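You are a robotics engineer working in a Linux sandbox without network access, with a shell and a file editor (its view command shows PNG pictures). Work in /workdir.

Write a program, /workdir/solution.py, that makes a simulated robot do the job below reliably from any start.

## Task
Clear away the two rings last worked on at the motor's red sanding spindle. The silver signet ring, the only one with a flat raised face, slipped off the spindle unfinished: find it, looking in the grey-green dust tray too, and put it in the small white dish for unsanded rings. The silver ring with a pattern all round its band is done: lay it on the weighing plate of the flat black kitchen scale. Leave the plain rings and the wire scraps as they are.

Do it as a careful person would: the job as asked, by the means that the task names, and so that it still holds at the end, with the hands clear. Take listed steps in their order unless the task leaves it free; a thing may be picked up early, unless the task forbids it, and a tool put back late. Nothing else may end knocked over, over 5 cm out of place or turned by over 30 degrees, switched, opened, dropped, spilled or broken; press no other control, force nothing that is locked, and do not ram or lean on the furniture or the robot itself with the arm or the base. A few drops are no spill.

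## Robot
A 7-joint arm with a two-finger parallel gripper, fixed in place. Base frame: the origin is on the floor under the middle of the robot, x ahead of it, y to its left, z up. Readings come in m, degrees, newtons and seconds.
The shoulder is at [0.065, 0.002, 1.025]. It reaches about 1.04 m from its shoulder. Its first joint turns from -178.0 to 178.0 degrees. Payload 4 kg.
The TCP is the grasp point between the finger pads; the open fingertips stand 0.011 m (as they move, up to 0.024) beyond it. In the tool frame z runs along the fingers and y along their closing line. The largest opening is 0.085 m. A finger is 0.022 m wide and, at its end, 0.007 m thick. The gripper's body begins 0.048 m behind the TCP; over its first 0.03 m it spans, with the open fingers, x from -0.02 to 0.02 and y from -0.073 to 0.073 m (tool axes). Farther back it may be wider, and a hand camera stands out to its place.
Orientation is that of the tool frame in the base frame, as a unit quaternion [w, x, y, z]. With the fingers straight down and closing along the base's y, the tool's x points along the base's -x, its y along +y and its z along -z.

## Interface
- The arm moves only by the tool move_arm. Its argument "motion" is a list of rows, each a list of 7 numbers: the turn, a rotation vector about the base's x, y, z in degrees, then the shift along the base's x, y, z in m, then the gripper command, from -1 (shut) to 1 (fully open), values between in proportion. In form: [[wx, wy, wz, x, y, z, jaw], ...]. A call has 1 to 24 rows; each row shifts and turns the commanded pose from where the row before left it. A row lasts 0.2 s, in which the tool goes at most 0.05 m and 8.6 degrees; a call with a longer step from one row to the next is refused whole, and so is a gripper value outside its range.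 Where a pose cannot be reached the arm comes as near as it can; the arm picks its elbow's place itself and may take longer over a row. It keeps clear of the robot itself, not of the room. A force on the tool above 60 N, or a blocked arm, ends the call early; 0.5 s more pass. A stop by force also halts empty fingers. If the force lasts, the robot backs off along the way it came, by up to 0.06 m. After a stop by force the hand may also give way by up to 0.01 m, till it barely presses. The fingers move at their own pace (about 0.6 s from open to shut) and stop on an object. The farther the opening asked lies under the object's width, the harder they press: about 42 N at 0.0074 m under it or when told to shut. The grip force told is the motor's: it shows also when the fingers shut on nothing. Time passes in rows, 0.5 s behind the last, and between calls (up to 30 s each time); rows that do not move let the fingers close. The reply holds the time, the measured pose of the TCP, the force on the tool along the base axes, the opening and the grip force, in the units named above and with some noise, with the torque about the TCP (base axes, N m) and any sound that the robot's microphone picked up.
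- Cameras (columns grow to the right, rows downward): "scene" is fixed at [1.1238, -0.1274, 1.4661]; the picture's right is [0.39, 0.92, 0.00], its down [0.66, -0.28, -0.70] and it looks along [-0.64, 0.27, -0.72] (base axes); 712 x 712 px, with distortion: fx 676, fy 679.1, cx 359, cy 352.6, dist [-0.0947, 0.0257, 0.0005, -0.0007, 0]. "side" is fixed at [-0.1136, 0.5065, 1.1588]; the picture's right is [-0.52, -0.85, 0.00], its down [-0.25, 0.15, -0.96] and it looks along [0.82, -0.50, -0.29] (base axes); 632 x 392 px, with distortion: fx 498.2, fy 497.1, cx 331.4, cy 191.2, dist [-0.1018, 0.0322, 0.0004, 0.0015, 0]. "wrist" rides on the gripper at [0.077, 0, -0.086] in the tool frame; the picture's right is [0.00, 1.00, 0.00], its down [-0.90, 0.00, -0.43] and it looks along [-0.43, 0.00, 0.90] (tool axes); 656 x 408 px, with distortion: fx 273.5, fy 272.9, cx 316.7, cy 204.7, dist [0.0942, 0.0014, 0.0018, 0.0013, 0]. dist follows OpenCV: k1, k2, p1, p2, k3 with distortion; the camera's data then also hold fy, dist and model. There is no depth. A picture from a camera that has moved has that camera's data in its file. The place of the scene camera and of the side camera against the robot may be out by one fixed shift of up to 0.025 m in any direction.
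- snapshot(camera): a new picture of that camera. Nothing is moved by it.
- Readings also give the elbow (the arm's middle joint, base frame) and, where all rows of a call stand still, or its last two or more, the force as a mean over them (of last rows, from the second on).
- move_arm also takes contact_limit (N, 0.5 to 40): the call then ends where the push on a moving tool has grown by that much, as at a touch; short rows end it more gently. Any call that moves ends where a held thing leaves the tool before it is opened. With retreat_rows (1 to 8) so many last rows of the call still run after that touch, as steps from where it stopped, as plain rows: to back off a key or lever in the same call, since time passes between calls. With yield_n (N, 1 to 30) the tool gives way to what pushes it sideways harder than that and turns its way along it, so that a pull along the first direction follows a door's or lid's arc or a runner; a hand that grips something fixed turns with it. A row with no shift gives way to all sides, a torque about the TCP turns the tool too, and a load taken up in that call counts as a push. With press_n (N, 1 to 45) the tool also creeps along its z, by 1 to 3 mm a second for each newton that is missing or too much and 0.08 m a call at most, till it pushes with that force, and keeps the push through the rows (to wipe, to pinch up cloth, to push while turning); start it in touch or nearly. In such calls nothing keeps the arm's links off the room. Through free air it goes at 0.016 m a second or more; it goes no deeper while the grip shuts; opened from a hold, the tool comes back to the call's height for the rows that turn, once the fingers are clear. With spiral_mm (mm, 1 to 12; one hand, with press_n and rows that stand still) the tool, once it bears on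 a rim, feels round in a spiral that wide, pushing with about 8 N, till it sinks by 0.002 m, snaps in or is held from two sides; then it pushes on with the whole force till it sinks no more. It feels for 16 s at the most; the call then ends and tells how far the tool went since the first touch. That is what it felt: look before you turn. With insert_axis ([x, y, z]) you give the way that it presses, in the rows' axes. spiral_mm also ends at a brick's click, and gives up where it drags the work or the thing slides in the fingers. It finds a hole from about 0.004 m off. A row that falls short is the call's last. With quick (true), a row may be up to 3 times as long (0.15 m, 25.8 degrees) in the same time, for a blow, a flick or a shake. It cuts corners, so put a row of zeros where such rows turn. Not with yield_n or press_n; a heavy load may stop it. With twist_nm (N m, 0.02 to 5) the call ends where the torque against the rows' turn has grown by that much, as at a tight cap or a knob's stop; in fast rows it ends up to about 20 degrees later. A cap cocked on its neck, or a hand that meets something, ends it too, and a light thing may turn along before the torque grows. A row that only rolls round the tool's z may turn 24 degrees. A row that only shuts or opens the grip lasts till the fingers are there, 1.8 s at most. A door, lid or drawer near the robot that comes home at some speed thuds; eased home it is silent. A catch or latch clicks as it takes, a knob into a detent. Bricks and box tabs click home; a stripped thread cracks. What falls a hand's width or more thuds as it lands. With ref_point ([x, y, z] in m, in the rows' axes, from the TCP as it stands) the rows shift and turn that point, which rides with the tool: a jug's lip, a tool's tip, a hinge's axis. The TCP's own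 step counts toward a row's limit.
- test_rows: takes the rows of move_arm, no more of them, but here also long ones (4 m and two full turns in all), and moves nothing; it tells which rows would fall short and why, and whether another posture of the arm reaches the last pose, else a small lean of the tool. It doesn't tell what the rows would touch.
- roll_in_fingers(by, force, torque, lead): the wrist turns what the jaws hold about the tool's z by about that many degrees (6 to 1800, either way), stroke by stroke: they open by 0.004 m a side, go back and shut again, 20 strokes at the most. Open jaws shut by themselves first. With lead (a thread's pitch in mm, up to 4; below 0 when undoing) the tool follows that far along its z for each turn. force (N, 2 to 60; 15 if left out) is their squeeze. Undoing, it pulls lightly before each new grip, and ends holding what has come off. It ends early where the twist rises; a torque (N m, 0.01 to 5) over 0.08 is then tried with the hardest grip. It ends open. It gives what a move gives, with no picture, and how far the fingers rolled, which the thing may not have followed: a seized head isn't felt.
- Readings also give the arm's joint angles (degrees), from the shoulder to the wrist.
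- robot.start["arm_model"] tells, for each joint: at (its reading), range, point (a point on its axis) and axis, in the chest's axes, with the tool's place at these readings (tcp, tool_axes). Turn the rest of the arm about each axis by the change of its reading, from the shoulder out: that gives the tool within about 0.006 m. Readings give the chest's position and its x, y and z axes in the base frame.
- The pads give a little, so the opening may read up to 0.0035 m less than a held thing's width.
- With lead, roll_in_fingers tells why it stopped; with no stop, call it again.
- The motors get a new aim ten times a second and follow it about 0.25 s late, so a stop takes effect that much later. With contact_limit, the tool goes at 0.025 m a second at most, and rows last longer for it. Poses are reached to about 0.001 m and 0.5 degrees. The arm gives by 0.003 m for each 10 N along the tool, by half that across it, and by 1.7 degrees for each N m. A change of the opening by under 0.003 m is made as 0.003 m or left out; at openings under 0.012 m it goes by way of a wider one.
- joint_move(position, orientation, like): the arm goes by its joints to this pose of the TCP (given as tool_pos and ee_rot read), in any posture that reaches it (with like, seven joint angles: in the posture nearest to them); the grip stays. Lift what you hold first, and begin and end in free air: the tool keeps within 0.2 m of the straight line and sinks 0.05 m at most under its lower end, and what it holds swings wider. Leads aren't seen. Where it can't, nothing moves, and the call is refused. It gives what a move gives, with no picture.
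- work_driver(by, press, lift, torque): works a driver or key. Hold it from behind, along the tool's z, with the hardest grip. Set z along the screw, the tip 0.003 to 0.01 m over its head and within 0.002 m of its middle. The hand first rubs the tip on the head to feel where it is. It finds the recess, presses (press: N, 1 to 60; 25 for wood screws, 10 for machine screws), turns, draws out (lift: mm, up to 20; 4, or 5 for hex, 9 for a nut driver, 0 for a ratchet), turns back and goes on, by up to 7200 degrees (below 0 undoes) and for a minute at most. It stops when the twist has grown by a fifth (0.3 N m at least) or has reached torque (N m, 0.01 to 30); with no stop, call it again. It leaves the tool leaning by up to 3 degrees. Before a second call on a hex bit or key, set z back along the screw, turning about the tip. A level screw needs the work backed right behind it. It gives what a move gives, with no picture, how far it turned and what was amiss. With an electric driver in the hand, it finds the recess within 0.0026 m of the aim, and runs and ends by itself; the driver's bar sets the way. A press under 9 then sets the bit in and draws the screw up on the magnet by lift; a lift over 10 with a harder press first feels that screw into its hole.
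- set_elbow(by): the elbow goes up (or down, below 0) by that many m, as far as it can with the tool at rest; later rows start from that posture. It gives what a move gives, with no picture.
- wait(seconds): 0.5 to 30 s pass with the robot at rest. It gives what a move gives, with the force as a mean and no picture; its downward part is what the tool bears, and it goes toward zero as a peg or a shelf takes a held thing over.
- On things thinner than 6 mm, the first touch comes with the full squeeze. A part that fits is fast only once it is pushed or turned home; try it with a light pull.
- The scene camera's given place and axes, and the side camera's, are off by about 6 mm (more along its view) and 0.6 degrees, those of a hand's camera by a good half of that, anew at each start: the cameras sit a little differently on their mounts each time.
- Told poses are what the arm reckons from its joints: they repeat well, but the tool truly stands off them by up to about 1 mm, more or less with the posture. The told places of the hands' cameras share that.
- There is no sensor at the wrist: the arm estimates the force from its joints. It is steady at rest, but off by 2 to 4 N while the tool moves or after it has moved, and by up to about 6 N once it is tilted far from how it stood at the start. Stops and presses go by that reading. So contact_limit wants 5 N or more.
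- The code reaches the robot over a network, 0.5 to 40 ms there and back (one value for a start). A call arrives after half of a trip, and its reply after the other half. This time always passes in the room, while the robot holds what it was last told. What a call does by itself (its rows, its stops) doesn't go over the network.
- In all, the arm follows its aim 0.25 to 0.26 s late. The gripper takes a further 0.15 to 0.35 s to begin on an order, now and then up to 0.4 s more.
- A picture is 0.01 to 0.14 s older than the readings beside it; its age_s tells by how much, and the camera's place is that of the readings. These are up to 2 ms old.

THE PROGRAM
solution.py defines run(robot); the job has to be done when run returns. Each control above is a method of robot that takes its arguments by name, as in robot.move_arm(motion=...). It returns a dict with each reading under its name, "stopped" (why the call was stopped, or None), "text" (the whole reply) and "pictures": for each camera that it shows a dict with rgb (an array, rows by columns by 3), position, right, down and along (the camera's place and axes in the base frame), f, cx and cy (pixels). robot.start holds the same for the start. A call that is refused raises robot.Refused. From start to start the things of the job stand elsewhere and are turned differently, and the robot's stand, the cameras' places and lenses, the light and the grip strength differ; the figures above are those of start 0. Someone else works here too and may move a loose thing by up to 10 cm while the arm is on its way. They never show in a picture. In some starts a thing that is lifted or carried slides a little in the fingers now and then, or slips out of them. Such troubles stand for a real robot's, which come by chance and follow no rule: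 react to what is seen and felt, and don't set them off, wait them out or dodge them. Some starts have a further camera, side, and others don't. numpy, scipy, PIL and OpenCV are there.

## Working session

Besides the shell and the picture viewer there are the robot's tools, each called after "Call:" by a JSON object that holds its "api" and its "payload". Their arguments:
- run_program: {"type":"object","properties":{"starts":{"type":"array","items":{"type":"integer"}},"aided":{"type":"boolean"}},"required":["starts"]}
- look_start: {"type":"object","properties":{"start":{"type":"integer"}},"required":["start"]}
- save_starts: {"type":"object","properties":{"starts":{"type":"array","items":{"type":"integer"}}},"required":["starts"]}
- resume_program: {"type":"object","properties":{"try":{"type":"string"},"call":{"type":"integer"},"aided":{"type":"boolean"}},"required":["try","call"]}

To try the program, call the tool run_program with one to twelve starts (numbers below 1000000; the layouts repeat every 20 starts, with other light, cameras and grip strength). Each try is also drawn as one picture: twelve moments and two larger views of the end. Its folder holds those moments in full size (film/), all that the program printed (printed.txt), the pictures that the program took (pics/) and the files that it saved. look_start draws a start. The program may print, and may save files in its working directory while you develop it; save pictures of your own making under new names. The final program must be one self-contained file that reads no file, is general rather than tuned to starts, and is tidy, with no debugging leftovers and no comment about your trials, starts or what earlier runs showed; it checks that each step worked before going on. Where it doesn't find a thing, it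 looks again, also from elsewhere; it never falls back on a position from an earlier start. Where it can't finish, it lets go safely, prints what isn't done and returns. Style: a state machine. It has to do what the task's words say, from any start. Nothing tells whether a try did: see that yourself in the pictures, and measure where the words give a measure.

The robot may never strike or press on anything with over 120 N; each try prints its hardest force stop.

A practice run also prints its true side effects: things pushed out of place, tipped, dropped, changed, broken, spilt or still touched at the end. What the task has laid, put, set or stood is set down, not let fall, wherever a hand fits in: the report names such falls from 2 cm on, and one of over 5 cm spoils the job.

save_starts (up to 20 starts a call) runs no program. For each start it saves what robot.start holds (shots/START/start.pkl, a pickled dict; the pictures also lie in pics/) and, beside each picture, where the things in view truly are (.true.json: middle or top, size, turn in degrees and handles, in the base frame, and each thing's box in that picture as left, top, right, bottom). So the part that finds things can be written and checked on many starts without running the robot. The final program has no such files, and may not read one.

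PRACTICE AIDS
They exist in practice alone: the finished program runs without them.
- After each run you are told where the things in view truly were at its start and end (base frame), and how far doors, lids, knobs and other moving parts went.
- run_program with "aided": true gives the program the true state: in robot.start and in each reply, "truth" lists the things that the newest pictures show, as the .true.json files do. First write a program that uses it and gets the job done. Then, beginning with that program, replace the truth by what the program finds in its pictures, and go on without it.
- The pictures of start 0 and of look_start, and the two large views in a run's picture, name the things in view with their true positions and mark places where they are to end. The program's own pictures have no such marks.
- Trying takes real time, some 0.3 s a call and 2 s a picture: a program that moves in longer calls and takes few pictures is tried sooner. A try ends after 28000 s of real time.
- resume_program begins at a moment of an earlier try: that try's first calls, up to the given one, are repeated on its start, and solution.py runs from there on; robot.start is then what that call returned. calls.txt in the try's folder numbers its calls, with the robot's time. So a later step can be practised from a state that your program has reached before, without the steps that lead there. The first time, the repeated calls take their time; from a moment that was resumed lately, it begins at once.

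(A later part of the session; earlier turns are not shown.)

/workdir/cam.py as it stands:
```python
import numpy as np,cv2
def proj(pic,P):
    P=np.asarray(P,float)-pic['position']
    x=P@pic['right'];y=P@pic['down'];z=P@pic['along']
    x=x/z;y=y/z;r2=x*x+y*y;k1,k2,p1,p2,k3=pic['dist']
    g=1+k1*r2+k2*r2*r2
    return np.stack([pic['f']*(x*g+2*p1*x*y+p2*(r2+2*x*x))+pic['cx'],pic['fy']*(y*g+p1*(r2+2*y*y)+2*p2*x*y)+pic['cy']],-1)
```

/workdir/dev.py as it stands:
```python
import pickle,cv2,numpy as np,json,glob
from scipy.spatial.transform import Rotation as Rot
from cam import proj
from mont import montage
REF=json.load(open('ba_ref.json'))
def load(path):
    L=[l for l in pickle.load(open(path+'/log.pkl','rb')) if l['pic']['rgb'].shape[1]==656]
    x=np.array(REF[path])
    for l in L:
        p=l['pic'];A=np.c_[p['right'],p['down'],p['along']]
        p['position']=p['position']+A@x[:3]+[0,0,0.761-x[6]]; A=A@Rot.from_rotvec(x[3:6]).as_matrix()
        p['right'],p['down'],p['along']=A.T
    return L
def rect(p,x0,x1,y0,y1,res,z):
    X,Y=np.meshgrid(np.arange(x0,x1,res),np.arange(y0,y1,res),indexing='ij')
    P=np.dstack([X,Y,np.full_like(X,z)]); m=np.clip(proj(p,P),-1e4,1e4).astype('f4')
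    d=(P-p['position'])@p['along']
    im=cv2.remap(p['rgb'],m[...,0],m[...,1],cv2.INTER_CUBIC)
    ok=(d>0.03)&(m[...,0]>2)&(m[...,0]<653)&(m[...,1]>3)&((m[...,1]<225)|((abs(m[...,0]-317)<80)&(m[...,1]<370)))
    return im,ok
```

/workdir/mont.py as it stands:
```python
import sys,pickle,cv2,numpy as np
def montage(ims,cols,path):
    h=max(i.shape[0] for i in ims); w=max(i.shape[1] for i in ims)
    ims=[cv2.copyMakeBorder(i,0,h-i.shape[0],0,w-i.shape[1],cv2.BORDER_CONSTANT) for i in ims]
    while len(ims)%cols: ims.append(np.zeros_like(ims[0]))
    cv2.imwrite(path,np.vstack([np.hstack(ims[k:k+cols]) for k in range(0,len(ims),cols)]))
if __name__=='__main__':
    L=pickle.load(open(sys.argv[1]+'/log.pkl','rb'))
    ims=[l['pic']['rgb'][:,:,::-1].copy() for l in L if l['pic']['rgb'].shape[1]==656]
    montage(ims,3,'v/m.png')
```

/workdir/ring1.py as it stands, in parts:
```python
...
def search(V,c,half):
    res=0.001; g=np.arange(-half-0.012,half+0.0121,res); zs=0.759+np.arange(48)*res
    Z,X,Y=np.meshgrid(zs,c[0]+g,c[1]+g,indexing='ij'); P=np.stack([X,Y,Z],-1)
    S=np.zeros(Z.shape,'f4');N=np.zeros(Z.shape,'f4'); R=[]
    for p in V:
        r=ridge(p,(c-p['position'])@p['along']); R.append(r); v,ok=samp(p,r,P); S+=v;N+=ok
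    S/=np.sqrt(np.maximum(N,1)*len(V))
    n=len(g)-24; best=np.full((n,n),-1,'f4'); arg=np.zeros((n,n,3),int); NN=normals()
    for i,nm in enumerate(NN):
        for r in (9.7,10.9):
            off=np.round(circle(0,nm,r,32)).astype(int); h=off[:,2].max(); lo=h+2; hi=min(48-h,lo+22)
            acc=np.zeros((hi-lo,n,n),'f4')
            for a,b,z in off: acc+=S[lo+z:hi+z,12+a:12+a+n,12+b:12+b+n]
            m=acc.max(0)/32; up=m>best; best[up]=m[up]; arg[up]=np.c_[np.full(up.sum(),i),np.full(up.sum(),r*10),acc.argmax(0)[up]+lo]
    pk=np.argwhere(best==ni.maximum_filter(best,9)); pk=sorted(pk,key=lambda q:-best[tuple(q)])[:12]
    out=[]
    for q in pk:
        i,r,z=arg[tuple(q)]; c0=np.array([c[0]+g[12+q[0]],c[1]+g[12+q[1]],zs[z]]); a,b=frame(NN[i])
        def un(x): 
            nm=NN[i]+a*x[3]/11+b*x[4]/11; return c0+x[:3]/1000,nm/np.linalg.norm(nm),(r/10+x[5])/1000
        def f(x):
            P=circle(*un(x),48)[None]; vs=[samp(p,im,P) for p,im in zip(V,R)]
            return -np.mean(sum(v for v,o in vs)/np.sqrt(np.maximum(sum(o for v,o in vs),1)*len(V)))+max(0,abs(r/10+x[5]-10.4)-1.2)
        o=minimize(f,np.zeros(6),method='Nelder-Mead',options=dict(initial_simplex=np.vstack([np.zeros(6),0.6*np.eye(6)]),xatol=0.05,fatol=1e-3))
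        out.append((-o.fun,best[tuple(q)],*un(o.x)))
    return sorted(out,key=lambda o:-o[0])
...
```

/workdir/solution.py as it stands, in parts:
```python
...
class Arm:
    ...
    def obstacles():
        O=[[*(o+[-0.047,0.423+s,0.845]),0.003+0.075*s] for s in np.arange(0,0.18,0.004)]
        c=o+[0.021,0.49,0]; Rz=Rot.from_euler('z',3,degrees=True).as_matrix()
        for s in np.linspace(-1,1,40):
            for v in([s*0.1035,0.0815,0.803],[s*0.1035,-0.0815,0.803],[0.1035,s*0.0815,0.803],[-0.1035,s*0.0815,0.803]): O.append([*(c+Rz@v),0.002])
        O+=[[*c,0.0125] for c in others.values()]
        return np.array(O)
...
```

View /workdir/v/m.png

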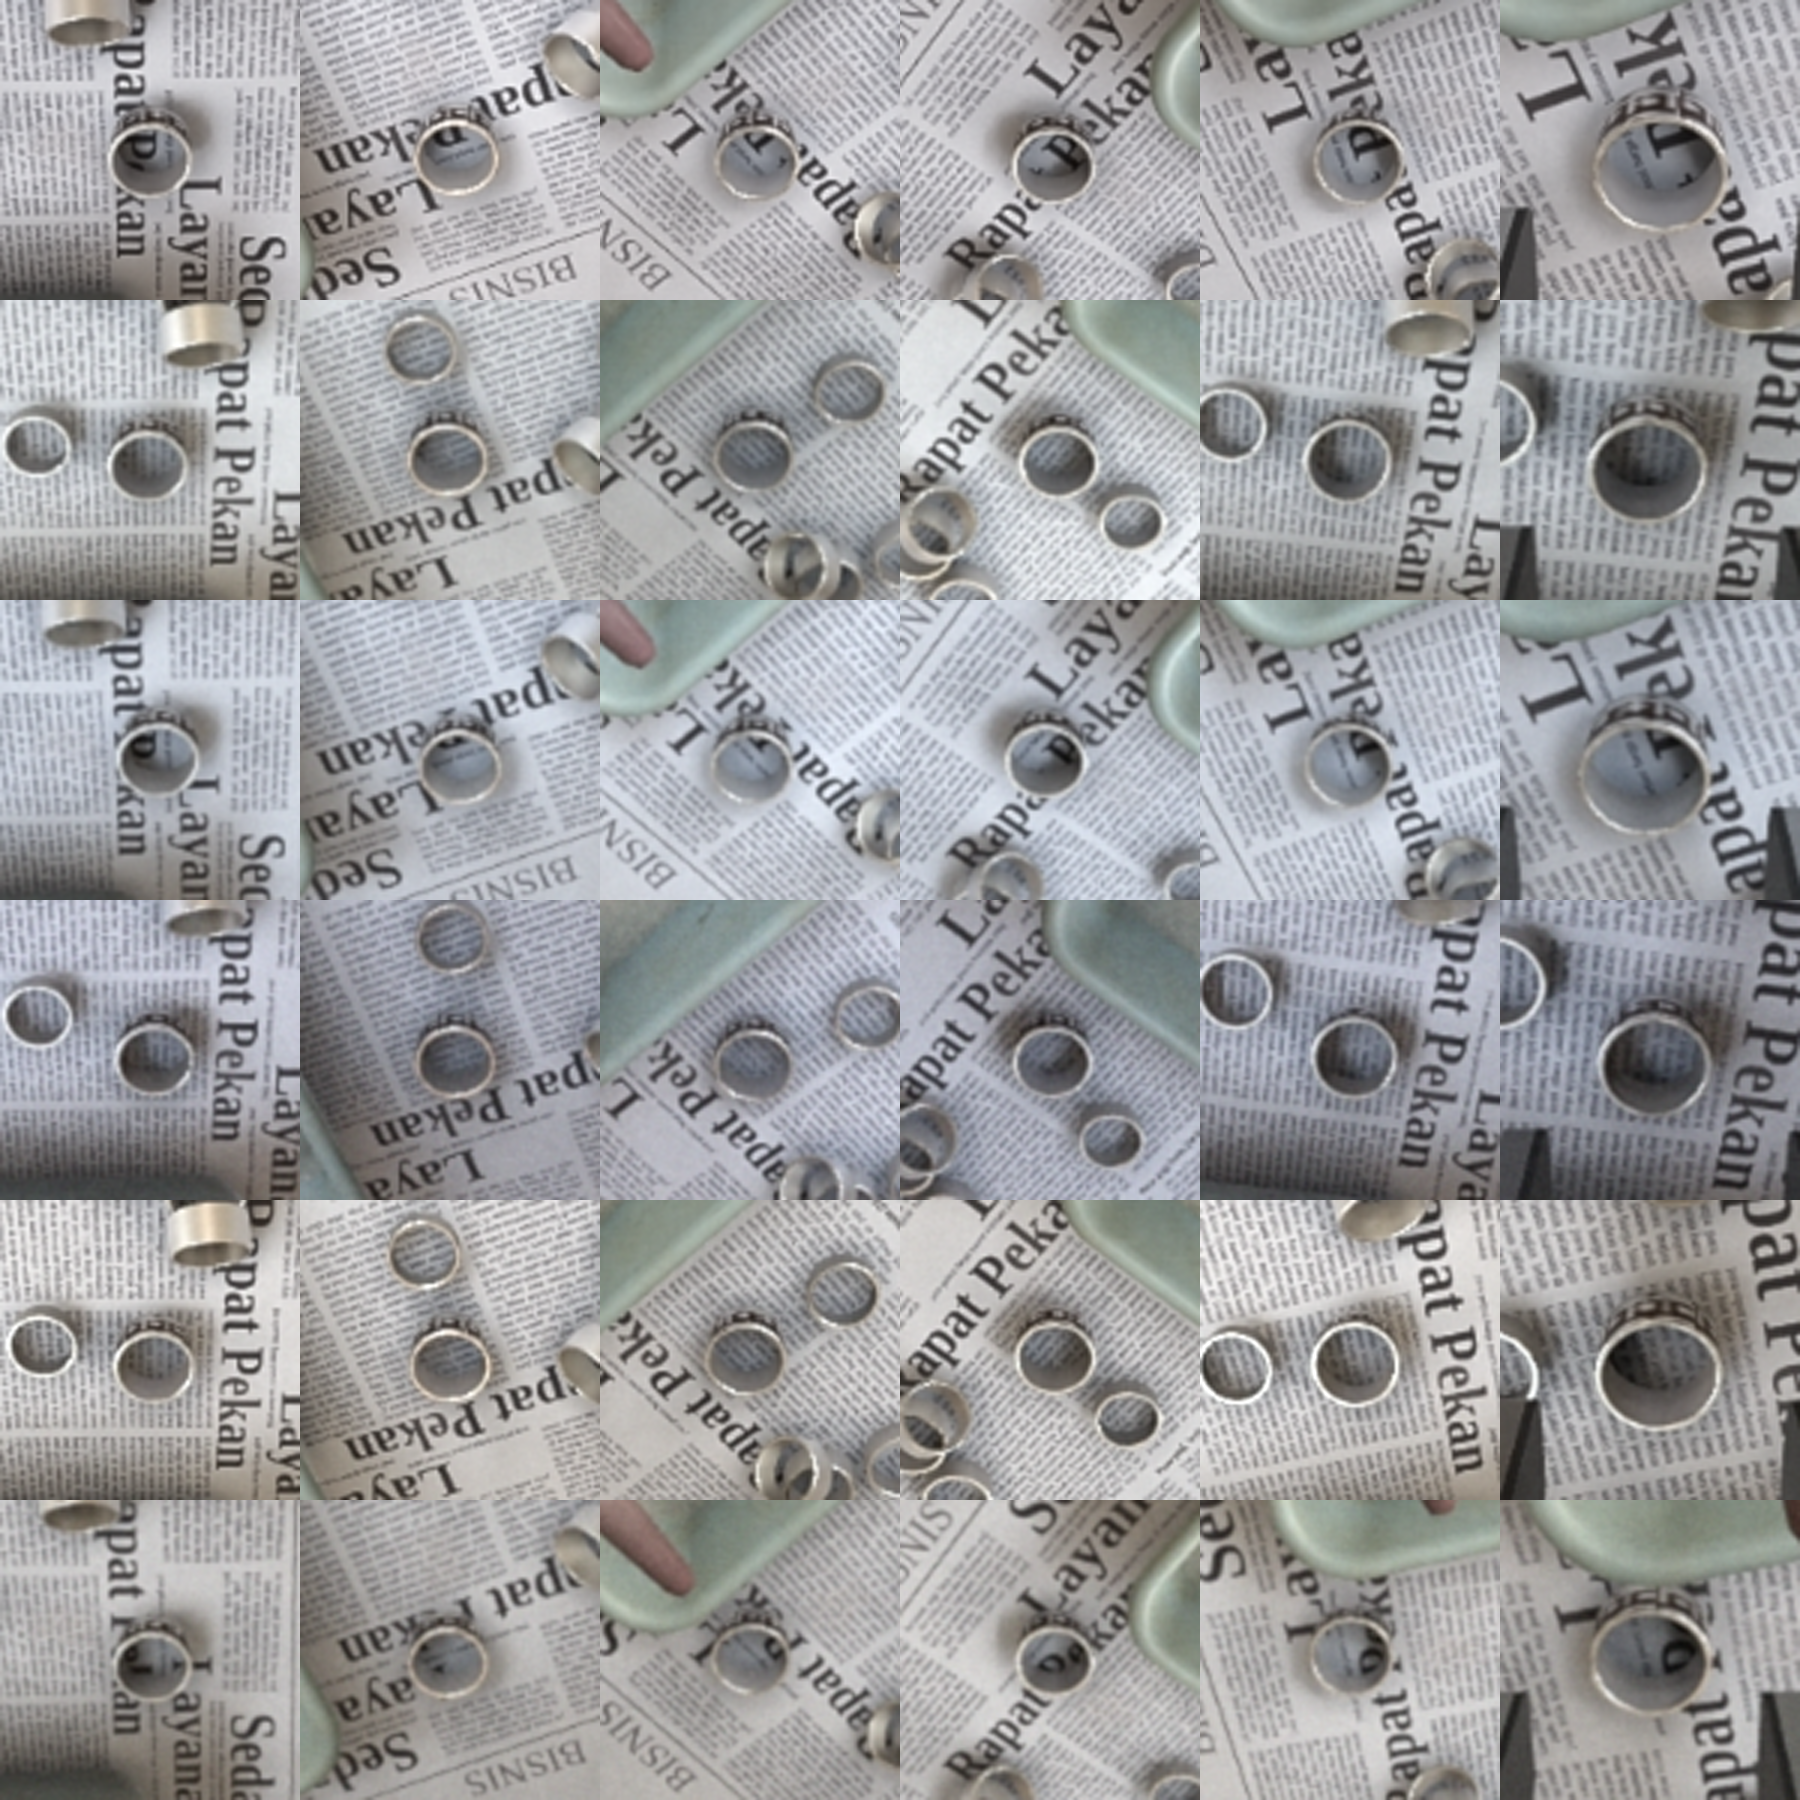

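```bash
cd /workdir && cat > crops.py <<'E'
from dev import *
ims=[]
for path in sorted(REF)[:4]:
    L=load(path)
    V=[l for l in L if l['tag'] in('signet_mid','signet_near','signet_shut','signet_done')][:6]
    for l in V:
        c=np.array([t for t in l['truth'] if 'signet' in t['name']][0]['centre'])
        u=proj(l['pic'],c).astype(int); im=cv2.copyMakeBorder(l['pic']['rgb'],100,100,100,100,0)
        ims.append(cv2.resize(im[u[1]+100-37:u[1]+138,u[0]+63:u[0]+138,::-1],None,fx=4,fy=4,interpolation=cv2.INTER_CUBIC))
montage(ims,6,'v/m.png')
E
python3 crops.py; python3 -c "
import pickle
for i in range(20):
    s=pickle.load(open(f'shots/{i}/start.pkl','rb'))
    print(i,s['tool_pos'],s['ee_rot'],s['chest position'],s['joint angles'],s['pictures']['wrist']['rgb'].shape,round(s['pictures']['wrist']['f']),round(s['pictures']['wrist']['cx']),round(s['pictures']['wrist']['cy']))
print(s['arm_model']); print(s.keys())
"
```

```text
0 [0.4153, -0.0529, 1.0779] [0.0, 0.001, 1.0, 0.0] [0.0001, -0.0001, 1.0248] [111.1, -38.9, 75.8, 94.9, 37.6, 94.9, 144.6] (408, 656, 3) 274 317 205
1 [0.537, -0.087, 1.0186] [0.001, 0.0, 1.0, -0.002] [0.0002, 0.0001, 1.0249] [16.9, 29.1, 44.9, 80.2, -20.4, 78.8, -151.8] (408, 656, 3) 274 317 205
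2 [0.4891, -0.2364, 1.0193] [0.0, 0.0, 1.0, 0.001] [-0.0002, 0.0002, 1.0249] [-7.0, 28.2, 36.0, 78.6, -16.6, 78.5, -136.8] (408, 656, 3) 274 317 205
3 [0.455, -0.0995, 1.054] [0.0, 0.0, 1.0, 0.0] [0.0002, -0.0001, 1.0248] [10.7, 14.7, 32.8, 89.9, -8.1, 77.7, -157.1] (408, 656, 3) 274 317 205
4 [0.4854, -0.2442, 1.0608] [0.0, 0.0, 1.0, 0.0] [0.0, -0.0, 1.0248] [-9.1, 26.9, 35.1, 72.3, -15.1, 85.3, -137.5] (408, 656, 3) 274 317 205
5 [0.4007, -0.2289, 1.0988] [-0.001, -0.001, 1.0, 0.0] [0.0, 0.0, 1.0248] [-13.9, 13.8, 26.8, 82.0, -6.2, 85.7, -139.3] (408, 656, 3) 274 317 205
6 [0.4294, 0.1636, 1.0941] [0.0, 0.0, 1.0, 0.0] [-0.0001, -0.0001, 1.0248] [-18.4, 22.8, -63.2, 81.9, 20.3, 87.6, 136.2] (408, 656, 3) 274 317 205
7 [0.3458, 0.2509, 1.0125] [-0.001, 0.001, 1.0, 0.0] [-0.0001, -0.0, 1.0247] [31.5, 12.6, -11.8, 99.0, 2.7, 68.8, 135.9] (408, 656, 3) 274 317 205
8 [0.5109, -0.0587, 1.0122] [0.0, 0.0, 1.0, 0.0] [-0.0001, -0.0, 1.0247] [38.4, 44.4, 88.9, 87.7, -44.4, 90.9, -130.7] (408, 656, 3) 274 317 205
9 [0.423, 0.1807, 1.0256] [0.0, 0.0, 1.0, 0.0] [-0.0001, 0.0001, 1.0249] [-1.2, 18.4, -37.2, 92.3, 11.5, 73.1, 142.1] (408, 656, 3) 274 317 205
10 [0.4096, -0.2089, 1.0945] [0.0, 0.001, 1.0, 0.0] [-0.0, -0.0001, 1.0249] [-11.7, 13.2, 25.4, 83.3, -5.7, 84.7, -143.0] (408, 656, 3) 274 317 205
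11 [0.3371, 0.3127, 1.0361] [0.0, 0.0, 1.0, 0.0] [0.0001, 0.0001, 1.0248] [46.2, 15.9, -2.7, 89.6, 0.8, 74.5, 131.0] (408, 656, 3) 274 317 205
12 [0.4856, -0.243, 1.0166] [-0.001, 0.0, 1.0, 0.0] [0.0, 0.0001, 1.0249] [-7.8, 28.4, 36.0, 78.8, -16.6, 78.1, -136.1] (408, 656, 3) 274 317 205
13 [0.5415, -0.0501, 1.009] [0.001, 0.0, 1.0, 0.0] [0.0002, -0.0, 1.0247] [21.0, 29.3, 44.2, 81.6, -20.5, 77.2, -156.1] (408, 656, 3) 274 317 205
14 [0.4517, -0.0864, 1.0956] [0.0, 0.0, 1.0, 0.0] [-0.0001, -0.0, 1.0249] [16.4, 13.2, 37.9, 84.6, -8.1, 85.0, -158.6] (408, 656, 3) 274 317 205
15 [0.2561, 0.3818, 1.0651] [0.0, 0.0, 1.0, 0.0] [0.0001, 0.0001, 1.0247] [61.1, 16.6, -2.0, 83.3, 0.6, 80.2, 116.8] (408, 656, 3) 274 317 205
16 [0.4384, 0.2129, 1.0498] [-0.001, 0.0, 1.0, -0.001] [0.0, 0.0001, 1.0249] [4.3, 21.5, -36.4, 83.6, 12.8, 79.1, 138.8] (408, 656, 3) 274 317 205
17 [0.5435, 0.2514, 1.0005] [0.001, 0.0, 1.0, 0.0] [0.0001, -0.0, 1.0251] [13.0, 37.2, -28.3, 66.5, 16.9, 80.1, 140.9] (408, 656, 3) 274 317 205
18 [0.218, 0.4049, 1.0447] [0.0, 0.0, 1.0, 0.001] [-0.0001, -0.0001, 1.0247] [67.3, 17.8, -1.7, 85.3, 0.5, 76.8, 111.0] (408, 656, 3) 274 317 205
19 [0.4984, -0.006, 1.0254] [0.0, 0.0, 1.0, 0.0] [-0.0001, 0.0001, 1.0248] [-41.1, 33.8, -68.1, 85.8, 31.4, 81.6, 151.9] (408, 656, 3) 274 317 205
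{'at': [-41.14, 33.79, -68.06, 85.81, 31.44, 81.59, 151.87], 'range': [[-175.0, 175.0], [-126.0, 126.0], [-175.0, 175.0], [2.0, 145.0], [-175.0, 175.0], [-117.0, 117.0], [-175.0, 175.0]], 'point': [[0.06, 0.0, -0.1284], [0.0565, -0.004, 0.0], [0.1404, -0.0858, 0.1748], [0.2264, -0.1578, 0.353], [0.4061, -0.0556, 0.3257], [0.4984, -0.0061, 0.3102], [0.4983, -0.006, 0.1427]], 'axis': [[0.0, 0.0, 1.0], [0.6579, 0.7531, 0.0], [-0.4189, 0.3659, -0.831], [-0.3346, 0.7886, 0.5159], [-0.8725, -0.4661, 0.1465], [-0.4712, 0.882, 0.0], [0.0001, 0.0001, 1.0]], 'slides': [False, False, False, False, False, False, False], 'tcp': [0.4983, -0.006, 0.0007], 'tool_axes': [[-1.0, 0.0003, 0.0001], [0.0003, 1.0, -0.0001], [-0.0001, -0.0001, -1.0]]}
dict_keys(['stopped', 'text', 'time_s', 'tool_pos', 'ee_rot', 'contact_force', 'ft_torque', 'grip_width', 'grip_force', 'joint angles', 'elbow', 'chest position', 'chest axes', 'pictures', 'arm_model'])
```

View /workdir/v/m.png

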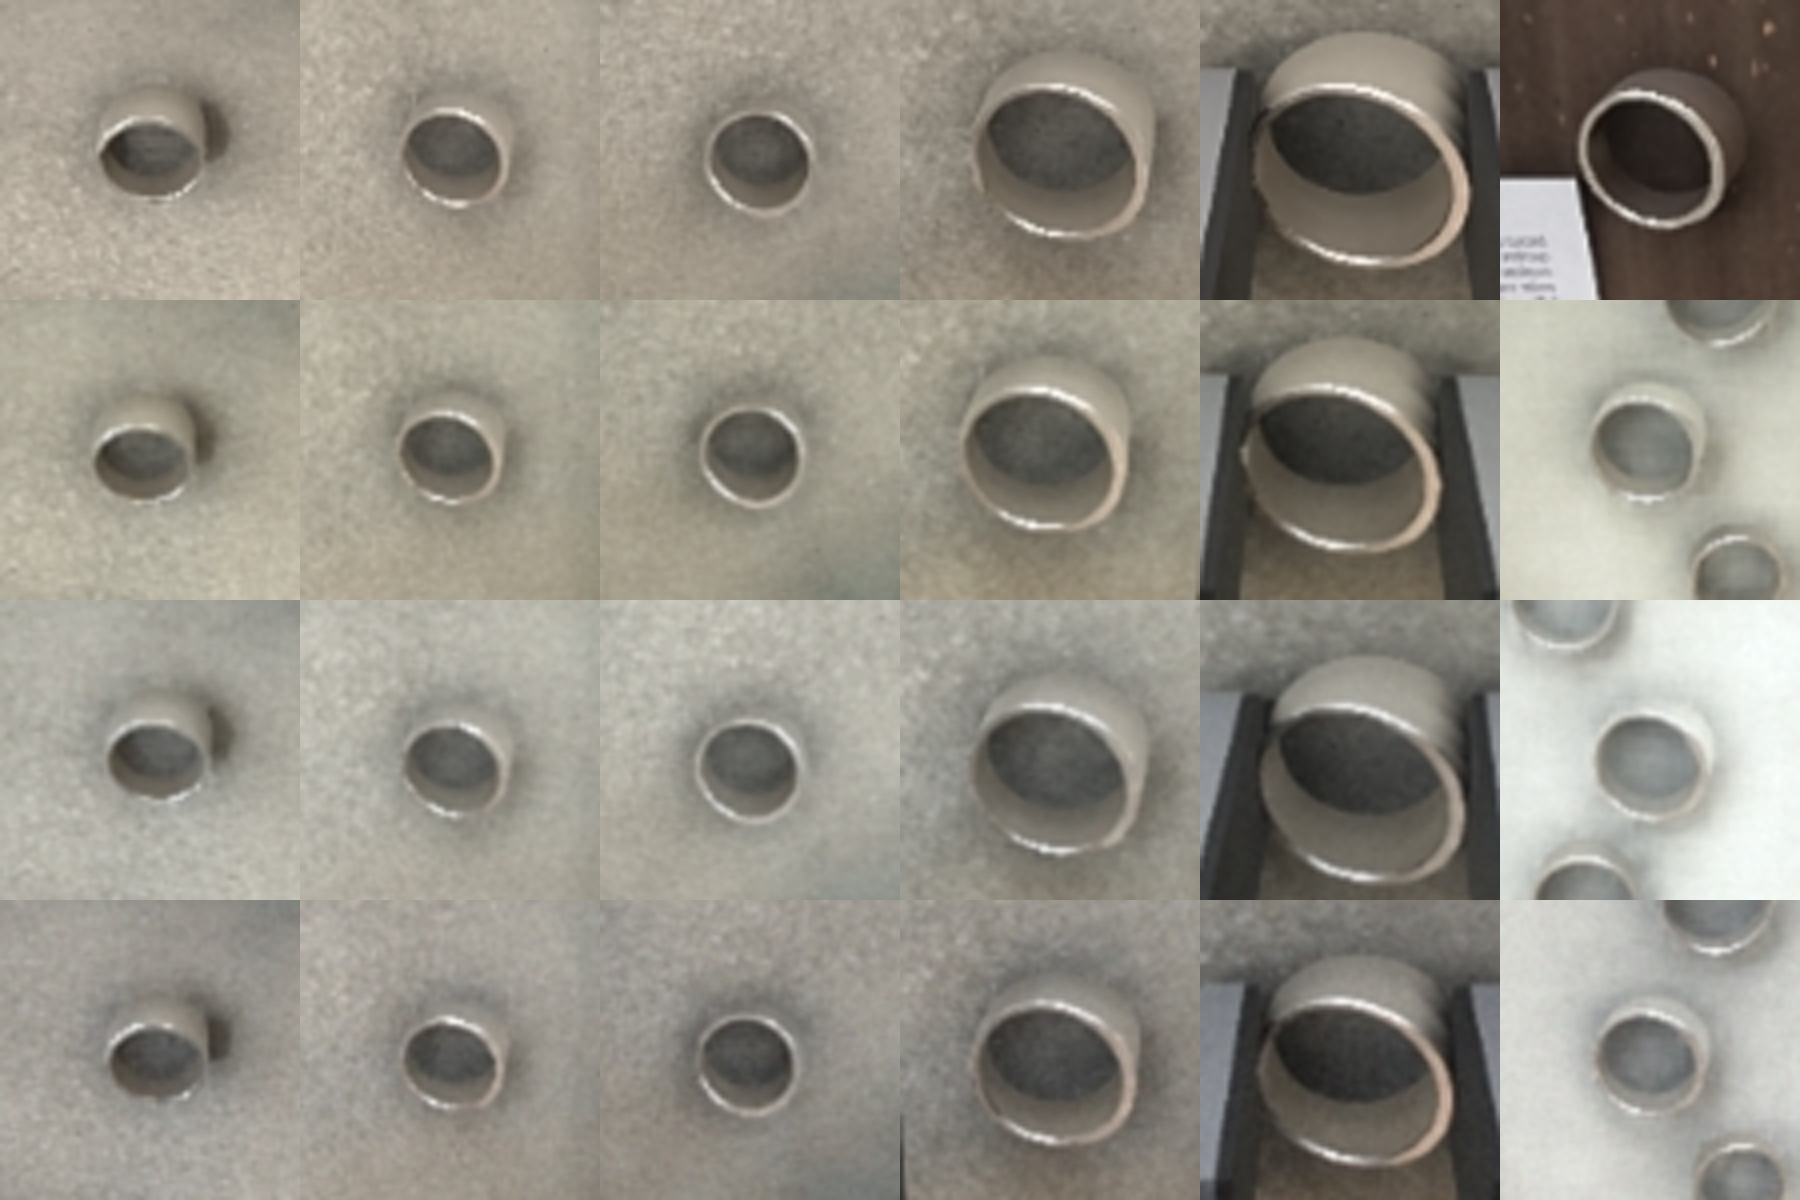

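```bash
mkdir -p /workdir/src && cd /workdir/src && cat > a_head.py <<'E'
"""Puts the signet ring in the white dish, then lays the patterned ring on the kitchen scale.

Everything is found with the hand's camera. Lengths are in metres and angles in degrees.
"""
import itertools
from dataclasses import dataclass, field, replace
from enum import Enum, auto

import cv2
import numpy as np
from scipy import ndimage, optimize
from scipy.spatial.transform import Rotation

UP = np.array([0.0, 0.0, 1.0])
FINGERS_DOWN = np.diag([1.0, -1.0, -1.0])
FULLY_OPEN = 0.085


# ---------------------------------------------------------------- geometry

def norm(vectors):
    return np.linalg.norm(vectors, axis=-1)


def unit(vector):
    return vector / norm(vector)


def turn(rotation_vector):
    return Rotation.from_rotvec(rotation_vector, degrees=True).as_matrix()


def heading(angle):
    return np.array([np.cos(np.radians(angle)), np.sin(np.radians(angle)), 0.0])


def bearing(vector):
    return np.degrees(np.arctan2(vector[1], vector[0]))


def wrap(angle):
    return (angle + 180) % 360 - 180


def spokes(axis, count):
    """Unit vectors spread evenly round an axis."""
    first = unit(np.cross(axis, np.eye(3)[np.argmin(np.abs(axis))]))
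    angles = np.linspace(0, 2 * np.pi, count, endpoint=False)[:, None]
    return np.cos(angles) * first + np.sin(angles) * np.cross(axis, first)


def balls(centres, radius):
    centres = np.reshape(centres, (-1, 3))
    return np.c_[centres, np.broadcast_to(radius, len(centres))]


def level_grid(centre, half, step, height):
    """Points of a level square; the first index runs along x, the second along y."""
    offsets = np.arange(-round(half / step), round(half / step) + 1) * step
    x, y = np.meshgrid(centre[0] + offsets, centre[1] + offsets, indexing="ij")
    return np.dstack([x, y, np.full_like(x, height)])


def polish(score, size, step):
    """Climbs from the zero vector to the nearest top of a score; gives the vector and its score."""
    simplex = np.vstack([np.zeros(size), step * np.eye(size)])
    found = optimize.minimize(lambda x: -score(x), simplex[0], method="Nelder-Mead",
                              options={"initial_simplex": simplex, "xatol": step / 12, "fatol": 1e-3})
    return found.x, -found.fun


@dataclass
class Pose:
    """A pose of the TCP: yaw is the side on which the camera stands, lean a level rotation vector."""
    at: np.ndarray
    yaw: float
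    lean: np.ndarray = field(default_factory=lambda: np.zeros(3))

    @classmethod
    def pitched(cls, at, yaw, pitch):
        """A pitch above 0 points the fingers toward the camera's side."""
        return cls(np.array(at, float), yaw, pitch * heading(yaw - 90))

    @property
    def axes(self):
        return turn(self.lean) @ turn(self.yaw * UP) @ FINGERS_DOWN

    def shifted(self, by):
        return replace(self, at=self.at + by)

    def backed(self, by):
        return self.shifted(-by * self.axes[:, 2])

    def toward(self, other, share):
        return Pose(self.at + share * (other.at - self.at), self.yaw + share * (other.yaw - self.yaw),
                    self.lean + share * (other.lean - self.lean))

    def steps_to(self, other, shift, angle):
        swing = np.hypot(other.yaw - self.yaw, norm(other.lean - self.lean))
        count = int(max(1, np.ceil(norm(other.at - self.at) / shift), np.ceil(swing / angle)))
        return [self.toward(other, (i + 1) / count) for i in range(count)]


# ---------------------------------------------------------------- the hand's shape

def fingertip(opening):
    """How far the fingertips stand beyond the TCP."""
    return np.interp(opening, [0.023, 0.042, 0.059, FULLY_OPEN], [0.0243, 0.0226, 0.0195, 0.011])


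def finger_blocks(opening):
    """One finger as blocks in the tool frame: x from, x to, y from, y to, foremost z."""
    tip, gap = fingertip(opening), opening / 2
    return np.array([[-0.011, 0.011, gap, gap + 0.0075, tip],
                     [-0.0075, 0.0075, gap, gap + 0.0145, tip - 0.006],
                     [-0.014, 0.014, gap, gap + 0.024, tip - 0.04],
                     [-0.014, 0.014, gap, gap + 0.034, tip - 0.046],
                     [-0.02, 0.02, 0, min(gap + 0.043, 0.075), tip - 0.06]])


BODY_BLOCKS = np.array([[-0.02, 0.02, 0, 0.073, -0.055],
                        [-0.056, 0.04, 0, 0.04, -0.086],
                        [0.03, 0.103, 0, 0.018, -0.083],
                        [-0.056, 0.082, 0, 0.055, -0.138]])


def clearance(pose, opening, obstacles, holding=False):
    """The gap between some balls and the hand, with all the room that it sweeps when drawn straight back."""
    blocks = np.vstack([finger_blocks(opening), BODY_BLOCKS])
    if holding:
        blocks = np.vstack([blocks, [-0.016, 0.016, 0, opening / 2, fingertip(opening) + 0.005]])
    x, y, z = ((obstacles[:, :3] - pose.at) @ pose.axes).T[:, :, None]
    y = np.abs(y)
    gaps = (np.maximum(blocks[:, 0] - x, x - blocks[:, 1]), np.maximum(blocks[:, 2] - y, y - blocks[:, 3]),
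            z - blocks[:, 4])
    distances = np.sqrt(sum(np.maximum(gap, 0) ** 2 for gap in gaps)).min(axis=1)
    return np.min(distances - obstacles[:, 3], initial=1.0)


E
cat > e_arm.py <<'E'
# ---------------------------------------------------------------- the arm

class Trouble(Exception):
    """A step did not go as planned."""


class Arm:
    """Moves the tool and keeps the pose that it was last told to take."""
    TCP_TO_WRIST = 0.31
    WRIST_REACH = (0.27, 0.715)
    YAW_RANGE = 140

    def __init__(self, robot):
        self.robot = robot
        self.reading = robot.start
        self.chest = np.array(robot.start["chest position"])
        self.opening = robot.start["grip_width"]
        self.pose = self.measured_pose()

    @property
    def width(self):
        return self.reading["grip_width"]

    @property
    def tool_axes(self):
        return Rotation.from_quat(np.roll(self.reading["ee_rot"], -1)).as_matrix()

    def measured_pose(self):
        at, axes = np.array(self.reading["tool_pos"]), self.tool_axes
        lean = Rotation.align_vectors([axes[:, 2]], [-UP])[0].as_rotvec(degrees=True)
        yaw = bearing(turn(-lean) @ axes[:, 0])
        return Pose(at, bearing(at) + wrap(yaw - bearing(at)), lean)

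    def reaches(self, pose):
        wrist = pose.backed(self.TCP_TO_WRIST).at - self.chest
        stretch = norm(wrist - 0.06 * heading(bearing(wrist)))
        return (self.WRIST_REACH[0] < stretch < self.WRIST_REACH[1]
                and abs(pose.yaw - bearing(pose.at)) <= self.YAW_RANGE)

    def swing_to(self, pose):
        """Goes by the joints into the working posture, with the elbow up."""
        quaternion = np.roll(Rotation.from_matrix(pose.axes).as_quat(), 1)
        self.reading = self.robot.joint_move(position=pose.at.tolist(), orientation=quaternion.tolist(),
                                             like=[float(bearing(pose.at)), 20, 0, 85, 0, 70, 0])
        self.pose = self.measured_pose()
        if self.reading["stopped"]:
            raise Trouble(self.reading["stopped"])

    def try_move(self, waypoints, pace=0.045, **options):
        """Goes through the waypoints in straight lines; tells whether it got to the last one."""
        poses = [self.pose]
        for waypoint in waypoints:
            poses += poses[-1].steps_to(waypoint, pace, 8.0)
        poses.append(poses[-1])
        jaw = float(np.clip(2 * self.opening / FULLY_OPEN - 1, -1, 1))
        rows = [Rotation.from_matrix(b.axes @ a.axes.T).as_rotvec(degrees=True).tolist()
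                + (b.at - a.at).tolist() + [jaw] for a, b in zip(poses, poses[1:])]
        for first in range(0, len(rows), 24):
            self.reading = self.robot.move_arm(motion=rows[first:first + 24], **options)
            self.pose = poses[min(first + 24, len(rows))]
            if (self.reading["stopped"] or any("out of reach" in key for key in self.reading)
                    or norm(self.pose.at - self.reading["tool_pos"]) > 0.008):
                self.pose = self.measured_pose()
                return False
        return True

    def move(self, waypoints, **options):
        if not self.try_move(waypoints, **options):
            raise Trouble(self.reading["stopped"] or "the arm fell short")

    def grip(self, opening):
        self.opening = opening
        self.move([self.pose, self.pose])


E
cat > gather.py <<'E'
import pickle
def run(robot):
    arm=Arm(robot); log=[]; K={}
    def note(*a):
        with open('notes.txt','a') as f: print(*a,file=f)
    def snap(tag):
        r=robot.snapshot(camera='wrist')
        log.append(dict(tag=tag,pic=r['pictures']['wrist'],truth=r.get('truth'),state={k:v for k,v in arm.reading.items() if k not in('pictures','truth')}))
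        for t in r['truth']: 
            n=t['name']; c=np.array(t.get('centre',t.get('top')))
            if 'plain' not in n and 'wire' not in n and n in K and norm(K[n]-c)>0.004: print('MOVED',tag,n,K[n],c)
            K[n]=c
        note(tag,arm.reading['time_s'],arm.reading['joint angles'],np.round(1000*(arm.pose.at-arm.reading['tool_pos']),1))
    get=lambda w:[c for n,c in K.items() if w in n][0]
    arm.opening=FULLY_OPEN
    arm.move([arm.pose.shifted(UP*(1.1-arm.pose.at[2]))])
    S=[Pose.pitched([x,y,1.025+z],yaw,p) for x,y,z,yaw,p in [(0.38,0.42,0.07,10,20),(0.56,0.36,0.06,0,20),(0.52,0.16,0.02,80,10),(0.62,0.10,0.07,0,20),(0.58,-0.12,0.04,-10,5),(0.54,0.04,0.02,-80,15),(0.38,-0.10,0.07,0,20)]]
    arm.swing_to(S[0])
    for p in S:
        arm.move([p]); snap('S')
    o=get('scale pan')*[1,1,0]
    tip=o+[-0.047,0.423,0.845]; ax=np.array([0,1.,0]); side=np.cross(ax,UP)
    s=np.arange(0,0.16,0.005)
    obs=[balls(tip+s[:,None]*ax,0.007+0.085*s)]
    for s in np.arange(0.195,0.46,0.035):
        obs.append(balls(tip+s*ax+0.05*spokes(ax,8),0.037))
        if s>0.22: obs.append(balls(tip+s*ax+np.array([0.1*UP,0.075*side,-0.075*side]),0.04))
    c=o+[0.021,0.49,0]
    for s in np.linspace(-1,1,30):
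        for v in([s*0.1035,0.0815,0.803],[s*0.1035,-0.0815,0.803],[0.1035,s*0.0815,0.803],[-0.1035,s*0.0815,0.803]): obs.append(balls(c+turn(3*UP)@v,0.003))
    obs=np.vstack(obs)
    def travel(goal):
        poses=[arm.pose]+arm.pose.steps_to(goal,0.015,6)
        z=np.array([p.at[2]+next(r for r in np.arange(0,0.4,0.005) if clearance(p.shifted(r*UP),arm.opening,obs)>0.012) for p in poses])
        keep=[0]
        while keep[-1]<len(z)-1:
            i=keep[-1]; sl=(z[i+1:]-z[i])/np.arange(1,len(z)-i); keep.append(i+1+np.flatnonzero(sl>sl.max()-1e-6)[-1])
        W=[poses[i].shifted(UP*(z[i]-poses[i].at[2])) for i in keep]+[goal]
        arm.move(W)
    def look(tag,target,turns,height,slant,pitch):
        az=bearing(target)
        turns=sorted(turns,reverse=bool(arm.pose.yaw>bearing(arm.pose.at)))
        for t in turns:
            best=None
            for dy,dh,lean in sorted(itertools.product((0,-15,15,-30,30),(0,0.02,0.04,0.07,0.1),(0,10,20,30)),key=lambda q:abs(q[0])/15+q[1]/0.02+q[2]/10):
                yaw=az+t+dy; p=Pose.pitched(np.zeros(3),yaw,pitch); L=lean*heading(az-90)
                cam=(height+dh)*(UP+np.tan(np.radians(slant))*heading(yaw))
                p=Pose(np.zeros(3),yaw,p.lean+L); p=p.shifted(target+turn(L)@cam-p.axes@[0.077,0,-0.086])
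                if arm.reaches(p) and clearance(p,FULLY_OPEN,obs)>0.015: best=p; break
            if best is None: note('no view',tag,t); continue
            note('view',tag,t,dy,dh,lean)
            try: travel(best)
            except Trouble as e: print('trouble',tag,t,e,arm.reading['joint angles'])
            snap(tag)
    z=lambda p,h:np.array([p[0],p[1],h])
    look('W_tray',z(c,0.76),(-120,-40,40,120),0.25,15,0)
    look('C_signet',z(get('signet'),0.77),(-110,-35,35,110),0.16,40,-10)
    look('W_tip',z(tip-0.07*ax,0.76),(-120,-40,40,120),0.25,15,0)
    look('C_patt',z(get('patterned'),0.77),(-110,-35,35,110),0.16,40,-10)
    look('W_dish',z(get('casting'),0.76),(-120,-40,40,120),0.25,15,0)
    look('C_dish',z(get('casting'),0.77),(-110,-35,35,110),0.16,40,-10)
    look('W_scale',z(o,0.778),(-40,40),0.25,15,0)
    print('t',arm.reading['time_s'])
    pickle.dump(log,open('log.pkl','wb'))
E
cat a_head.py e_arm.py gather.py > ../solution.py; python3 -c "import ast;ast.parse(open('../solution.py').read())"; df -h /workdir | tail -1; du -sh ../runs
```

```text
/dev/vda        252G  2.2G   79G   3% /
702M	../runs
```

Call:
{"api": "run_program", "payload": {"starts": [0,3], "aided": true}}

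```text
start 0: the program ran to its end; ended at 108 s after 68 calls; force stops 0; side effects: none; picture: runs/007_start0/film.png
truly, at the start (base frame, m): large polished silver signet ring middle [0.589, 0.42, 0.77], turned -90.0 degrees; casting dish middle [0.804, 0.074, 0.769], turned -7.0 degrees; large patterned polished silver ring middle [0.52, 0.3, 0.767], turned -90.0 degrees; kitchen scale pan top [0.558, -0.061, 0.778], turned -94.0 degrees; kitchen scale tare button middle [0.45, -0.109, 0.779], slid to -0.0 (shut 0.0, open 0.002); kitchen scale middle [0.54, -0.06, 0.769], turned -94.0 degrees; paint brush middle [0.515, 0.105, 0.768], turned 6.0 degrees; mid-size wide plain cast silver ring middle [0.532, 0.237, 0.765], turned -90.0 degrees; mid-size wide plain polished silver ring middle [0.506, 0.247, 0.766], turned 147.0 degrees; mid-size wide plain polished silver ring middle [0.505, 0.259, 0.772], turned -167.0 degrees
truly, at the end (base frame, m): large polished silver signet ring middle [0.589, 0.42, 0.77], turned -90.0 degrees; casting dish middle [0.804, 0.074, 0.769], turned -7.0 degrees; large patterned polished silver ring middle [0.52, 0.3, 0.767], turned -90.0 degrees; kitchen scale pan top [0.558, -0.061, 0.778], turned -94.0 degrees; kitchen scale middle [0.54, -0.06, 0.769], turned -94.0 degrees; kitchen scale tare button middle [0.45, -0.109, 0.779], slid to -0.0 (shut 0.0, open 0.002); paint brush middle [0.515, 0.105, 0.768], turned 6.0 degrees; dish for sanded rings middle [0.765, -0.065, 0.769], turned -95.0 degrees; small narrow plain cast silver ring middle [0.769, 0.061, 0.768], turned -128.0 degrees; mid-size wide plain cast silver ring middle [0.532, 0.237, 0.765], turned -90.0 degrees; large wide plain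 cast silver ring middle [0.834, 0.055, 0.769], turned 6.0 degrees; mid-size wide plain polished silver ring middle [0.506, 0.247, 0.766], turned 147.0 degrees; mid-size wide plain polished silver ring middle [0.505, 0.259, 0.772], turned -167.0 degrees; small narrow plain cast silver ring middle [0.553, 0.296, 0.765], turned -90.0 degrees; brown wire scrap middle [0.593, 0.309, 0.762], turned -90.0 degrees; red polishing mop middle [0.685, 0.294, 0.769], turned -90.0 degrees
truly, parts that move: kitchen scale tare button slides from 0 (shut) to 2 (open) mm: -0 at the start, -0 to -0 on the way, -0 at the end; sanding spindle turns from 0 (shut) to 360 (open) degrees: 0 at the start, 0 to 0 on the way, 0 at the end; lock bolt slides from 0 (shut) to 14 (open) mm: -0 at the start, -0 to -0 on the way, -0 at the end; table drawer slides from 0 (shut) to 330 (open) mm: 92 at the start, 92 to 92 on the way, 92 at the end
t 107.6

start 3: the program ran to its end; ended at 103 s after 68 calls; force stops 0; side effects: none; picture: runs/007_start3/film.png
truly, at the start (base frame, m): large polished silver signet ring middle [0.539, 0.37, 0.77], turned -90.0 degrees; casting dish middle [0.754, 0.053, 0.769], turned -154.0 degrees; large patterned polished silver ring middle [0.439, 0.252, 0.767], turned 54.0 degrees; kitchen scale pan top [0.508, -0.111, 0.778], turned -94.0 degrees; kitchen scale middle [0.49, -0.11, 0.769], turned -94.0 degrees; kitchen scale tare button middle [0.4, -0.159, 0.779], slid to -0.0 (shut 0.0, open 0.002); paint brush middle [0.465, 0.055, 0.768], turned 6.0 degrees; dish for sanded rings middle [0.715, -0.115, 0.769], turned -95.0 degrees; mid-size wide plain cast silver ring middle [0.482, 0.187, 0.765], turned -90.0 degrees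; mid-size wide plain polished silver ring middle [0.456, 0.196, 0.766], turned 147.0 degrees; large wide plain cast silver ring middle [0.719, 0.052, 0.769], turned -141.0 degrees; mid-size wide plain polished silver ring middle [0.455, 0.209, 0.772], turned -167.0 degrees
truly, at the end (base frame, m): large polished silver signet ring middle [0.539, 0.37, 0.77], turned -90.0 degrees; casting dish middle [0.754, 0.053, 0.769], turned -154.0 degrees; large patterned polished silver ring middle [0.439, 0.252, 0.767], turned 54.0 degrees; kitchen scale pan top [0.508, -0.111, 0.778], turned -94.0 degrees; kitchen scale middle [0.49, -0.11, 0.769], turned -94.0 degrees; kitchen scale tare button middle [0.4, -0.159, 0.779], slid to -0.0 (shut 0.0, open 0.002); paint brush middle [0.465, 0.055, 0.768], turned 6.0 degrees; dish for sanded rings middle [0.715, -0.115, 0.769], turned -95.0 degrees; large wide plain cast silver ring middle [0.719, 0.052, 0.769], turned -141.0 degrees; mid-size wide plain cast silver ring middle [0.482, 0.187, 0.765], turned -90.0 degrees; mid-size wide plain polished silver ring middle [0.456, 0.196, 0.766], turned 147.0 degrees; mid-size wide plain polished silver ring middle [0.455, 0.209, 0.772], turned -167.0 degrees; small narrow plain cast silver ring middle [0.776, 0.083, 0.768], turned 85.0 degrees; small narrow plain cast silver ring middle [0.503, 0.246, 0.765], turned -90.0 degrees; red polishing mop middle [0.635, 0.244, 0.769], turned -90.0 degrees
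truly, parts that move: kitchen scale tare button slides from 0 (shut) to 2 (open) mm: -0 at the start, -0 to -0 on the way, -0 at the end; sanding spindle turns from 0 (shut) to 360 (open) degrees: 0 at the start, 0 to 0 on the way, 0 at the end; lock bolt slides from 0 (shut) to 14 (open) mm: -0 at the start, -0 to -0 on the way, -0 at the end; table drawer slides from 0 (shut) to 330 (open) mm: 92 at the start, 92 to 92 on the way, 92 at the end
t 102.7
```

```bash
cd /workdir && cat runs/007_start0/notes.txt | cut -c1-120; python3 -c "
import pickle,cv2
from mont import montage
L=pickle.load(open('runs/007_start0/log.pkl','rb'))
montage([cv2.resize(l['pic']['rgb'][:,:,::-1],None,fx=.72,fy=.72,interpolation=cv2.INTER_AREA) for l in [L[0]]+L[:31]],4,'v/m.png')
"
```

```text
S 12.4 [90.2, 23.2, 45.0, 77.2, -4.1, 70.4, -39.0] [ 0.  -0.7 -0.3]
S 14.3 [62.6, 34.8, 42.2, 60.7, -13.5, 74.3, -27.9] [-0.7  0.1  0.4]
S 17.3 [27.2, 22.0, 21.1, 81.1, -18.0, 75.7, 76.5] [-0.1 -0.2 -0.1]
S 20.2 [38.1, 24.1, 41.8, 75.3, -17.0, 66.7, 2.7] [-0.6  0.6  0.4]
S 22.2 [10.7, 31.2, 44.7, 68.1, -23.3, 84.3, 20.3] [-0.6  0.6  0. ]
S 24.8 [52.1, 35.7, 69.1, 79.0, -19.4, 80.9, -67.0] [-1.1  0.3  0.3]
S 27.7 [61.0, -29.0, 52.7, 111.2, 27.4, 68.0, -14.1] [-1.1  0.5  0.9]
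view W_tray 120 0 0 0
W_tray 34.0 [40.6, 60.2, 8.0, 30.1, -6.9, 90.1, 119.6] [-0.9 -0.9  1.3]
view W_tray 40 0 0 0
W_tray 37.2 [44.6, 57.5, 20.5, 36.9, -17.3, 87.7, 44.0] [-1.  -0.4  0.6]
view W_tray -40 0 0 0
W_tray 40.3 [49.2, 58.6, 33.8, 37.2, -28.6, 89.3, -33.2] [-0.6 -0.4  0.6]
view W_tray -120 0 0 0
W_tray 43.5 [50.0, 61.9, 42.6, 31.9, -36.7, 93.0, -112.6] [-0.6  0.2  0.5]
view C_signet -110 0 0 0
C_signet 45.2 [44.8, 58.2, 38.1, 55.0, -43.3, 76.1, -85.3] [-0.5  0.4  0.6]
view C_signet -35 0 0 10
C_signet 48.4 [41.2, 63.7, 28.2, 36.3, -31.2, 82.9, -23.9] [-0.4 -0.7  0.3]
view C_signet 35 0 0.02 10
C_signet 51.4 [47.2, 67.8, 22.9, 21.3, -15.4, 91.3, 31.5] [-0.6  0.1  0.5]
view C_signet 110 0 0.04 10
C_signet 54.7 [58.5, 44.7, 14.1, 71.5, 3.0, 53.9, 94.7] [-0.   0.6  0.2]
view W_tip 120 0 0 0
W_tip 56.7 [35.8, 37.1, 6.6, 76.9, -3.9, 66.3, 120.5] [0.4 0.2 0.4]
view W_tip 40 0 0 0
W_tip 59.8 [47.4, 37.2, 26.8, 80.0, -17.3, 67.2, 51.1] [0.  0.2 1. ]
view W_tip -40 0 0 0
W_tip 63.0 [59.2, 41.3, 47.0, 80.8, -31.0, 71.1, -19.8] [-0.5  0.7  0.5]
view W_tip -120 0 0 0
W_tip 66.1 [65.4, 49.4, 65.0, 78.2, -44.7, 79.4, -91.3] [-0.3  0.1  0.9]
view C_patt -110 0 0 0
C_patt 67.7 [46.5, 43.8, 40.5, 88.6, -42.9, 62.1, -72.1] [-0.2 -0.2  0.4]
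view C_patt -35 0 0 0
C_patt 70.9 [38.0, 54.3, 25.2, 58.9, -24.9, 80.3, -19.8] [-0.9  0.6  0.4]
view C_patt 35 15 0 0
C_patt 74.4 [44.6, 51.9, 11.2, 61.4, -1.9, 74.7, 43.4] [ 0.1 -0.1  1.3]
view C_patt 110 0 0.02 10
C_patt 77.6 [49.1, 32.5, 2.5, 99.3, 18.7, 39.7, 79.3] [-0.3  0.2  0.3]
view W_dish 120 0 0 10
W_dish 80.8 [3.7, 58.3, -4.7, 35.4, 4.5, 76.5, 118.6] [-0.1  0.8  0.3]
view W_dish 40 0 0 10
W_dish 84.0 [7.5, 55.3, 7.7, 41.9, -6.9, 73.1, 42.7] [0.1 0.3 0.1]
view W_dish -40 0 0 10
W_dish 87.1 [13.4, 56.2, 22.8, 41.9, -20.1, 74.7, -33.0] [-0.6 -0.4  0.7]
view W_dish -120 0 0 10
W_dish 90.3 [15.8, 59.1, 34.4, 37.6, -30.8, 78.4, -110.3] [0.2 0.5 0.6]
view C_dish -110 0 0 10
C_dish 91.8 [1.8, 57.4, 11.2, 51.6, -23.7, 61.3, -91.7] [0.3 1.  0.2]
view C_dish -35 0 0 20
C_dish 95.0 [1.2, 64.3, 1.2, 33.1, -8.4, 71.5, -28.6] [-0.1  1.5  1. ]
view C_dish 35 0 0 20
C_dish 98.0 [9.7, 64.7, -1.8, 32.4, 8.9, 72.1, 27.8] [0.1 1.2 0.6]
view C_dish 110 0 0 10
C_dish 101.1 [9.3, 58.4, -11.9, 50.2, 24.7, 61.9, 90.8] [-0.5  1.5  0.4]
view W_scale 40 0 0 0
W_scale 104.5 [-8.9, 30.4, -1.1, 85.4, 0.5, 64.5, 41.5] [-0.   1.4  0.5]
view W_scale -40 0 0 0
W_scale 107.6 [4.7, 30.6, 18.0, 86.2, -10.2, 64.9, -31.1] [0.4 1.1 1.2]
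```

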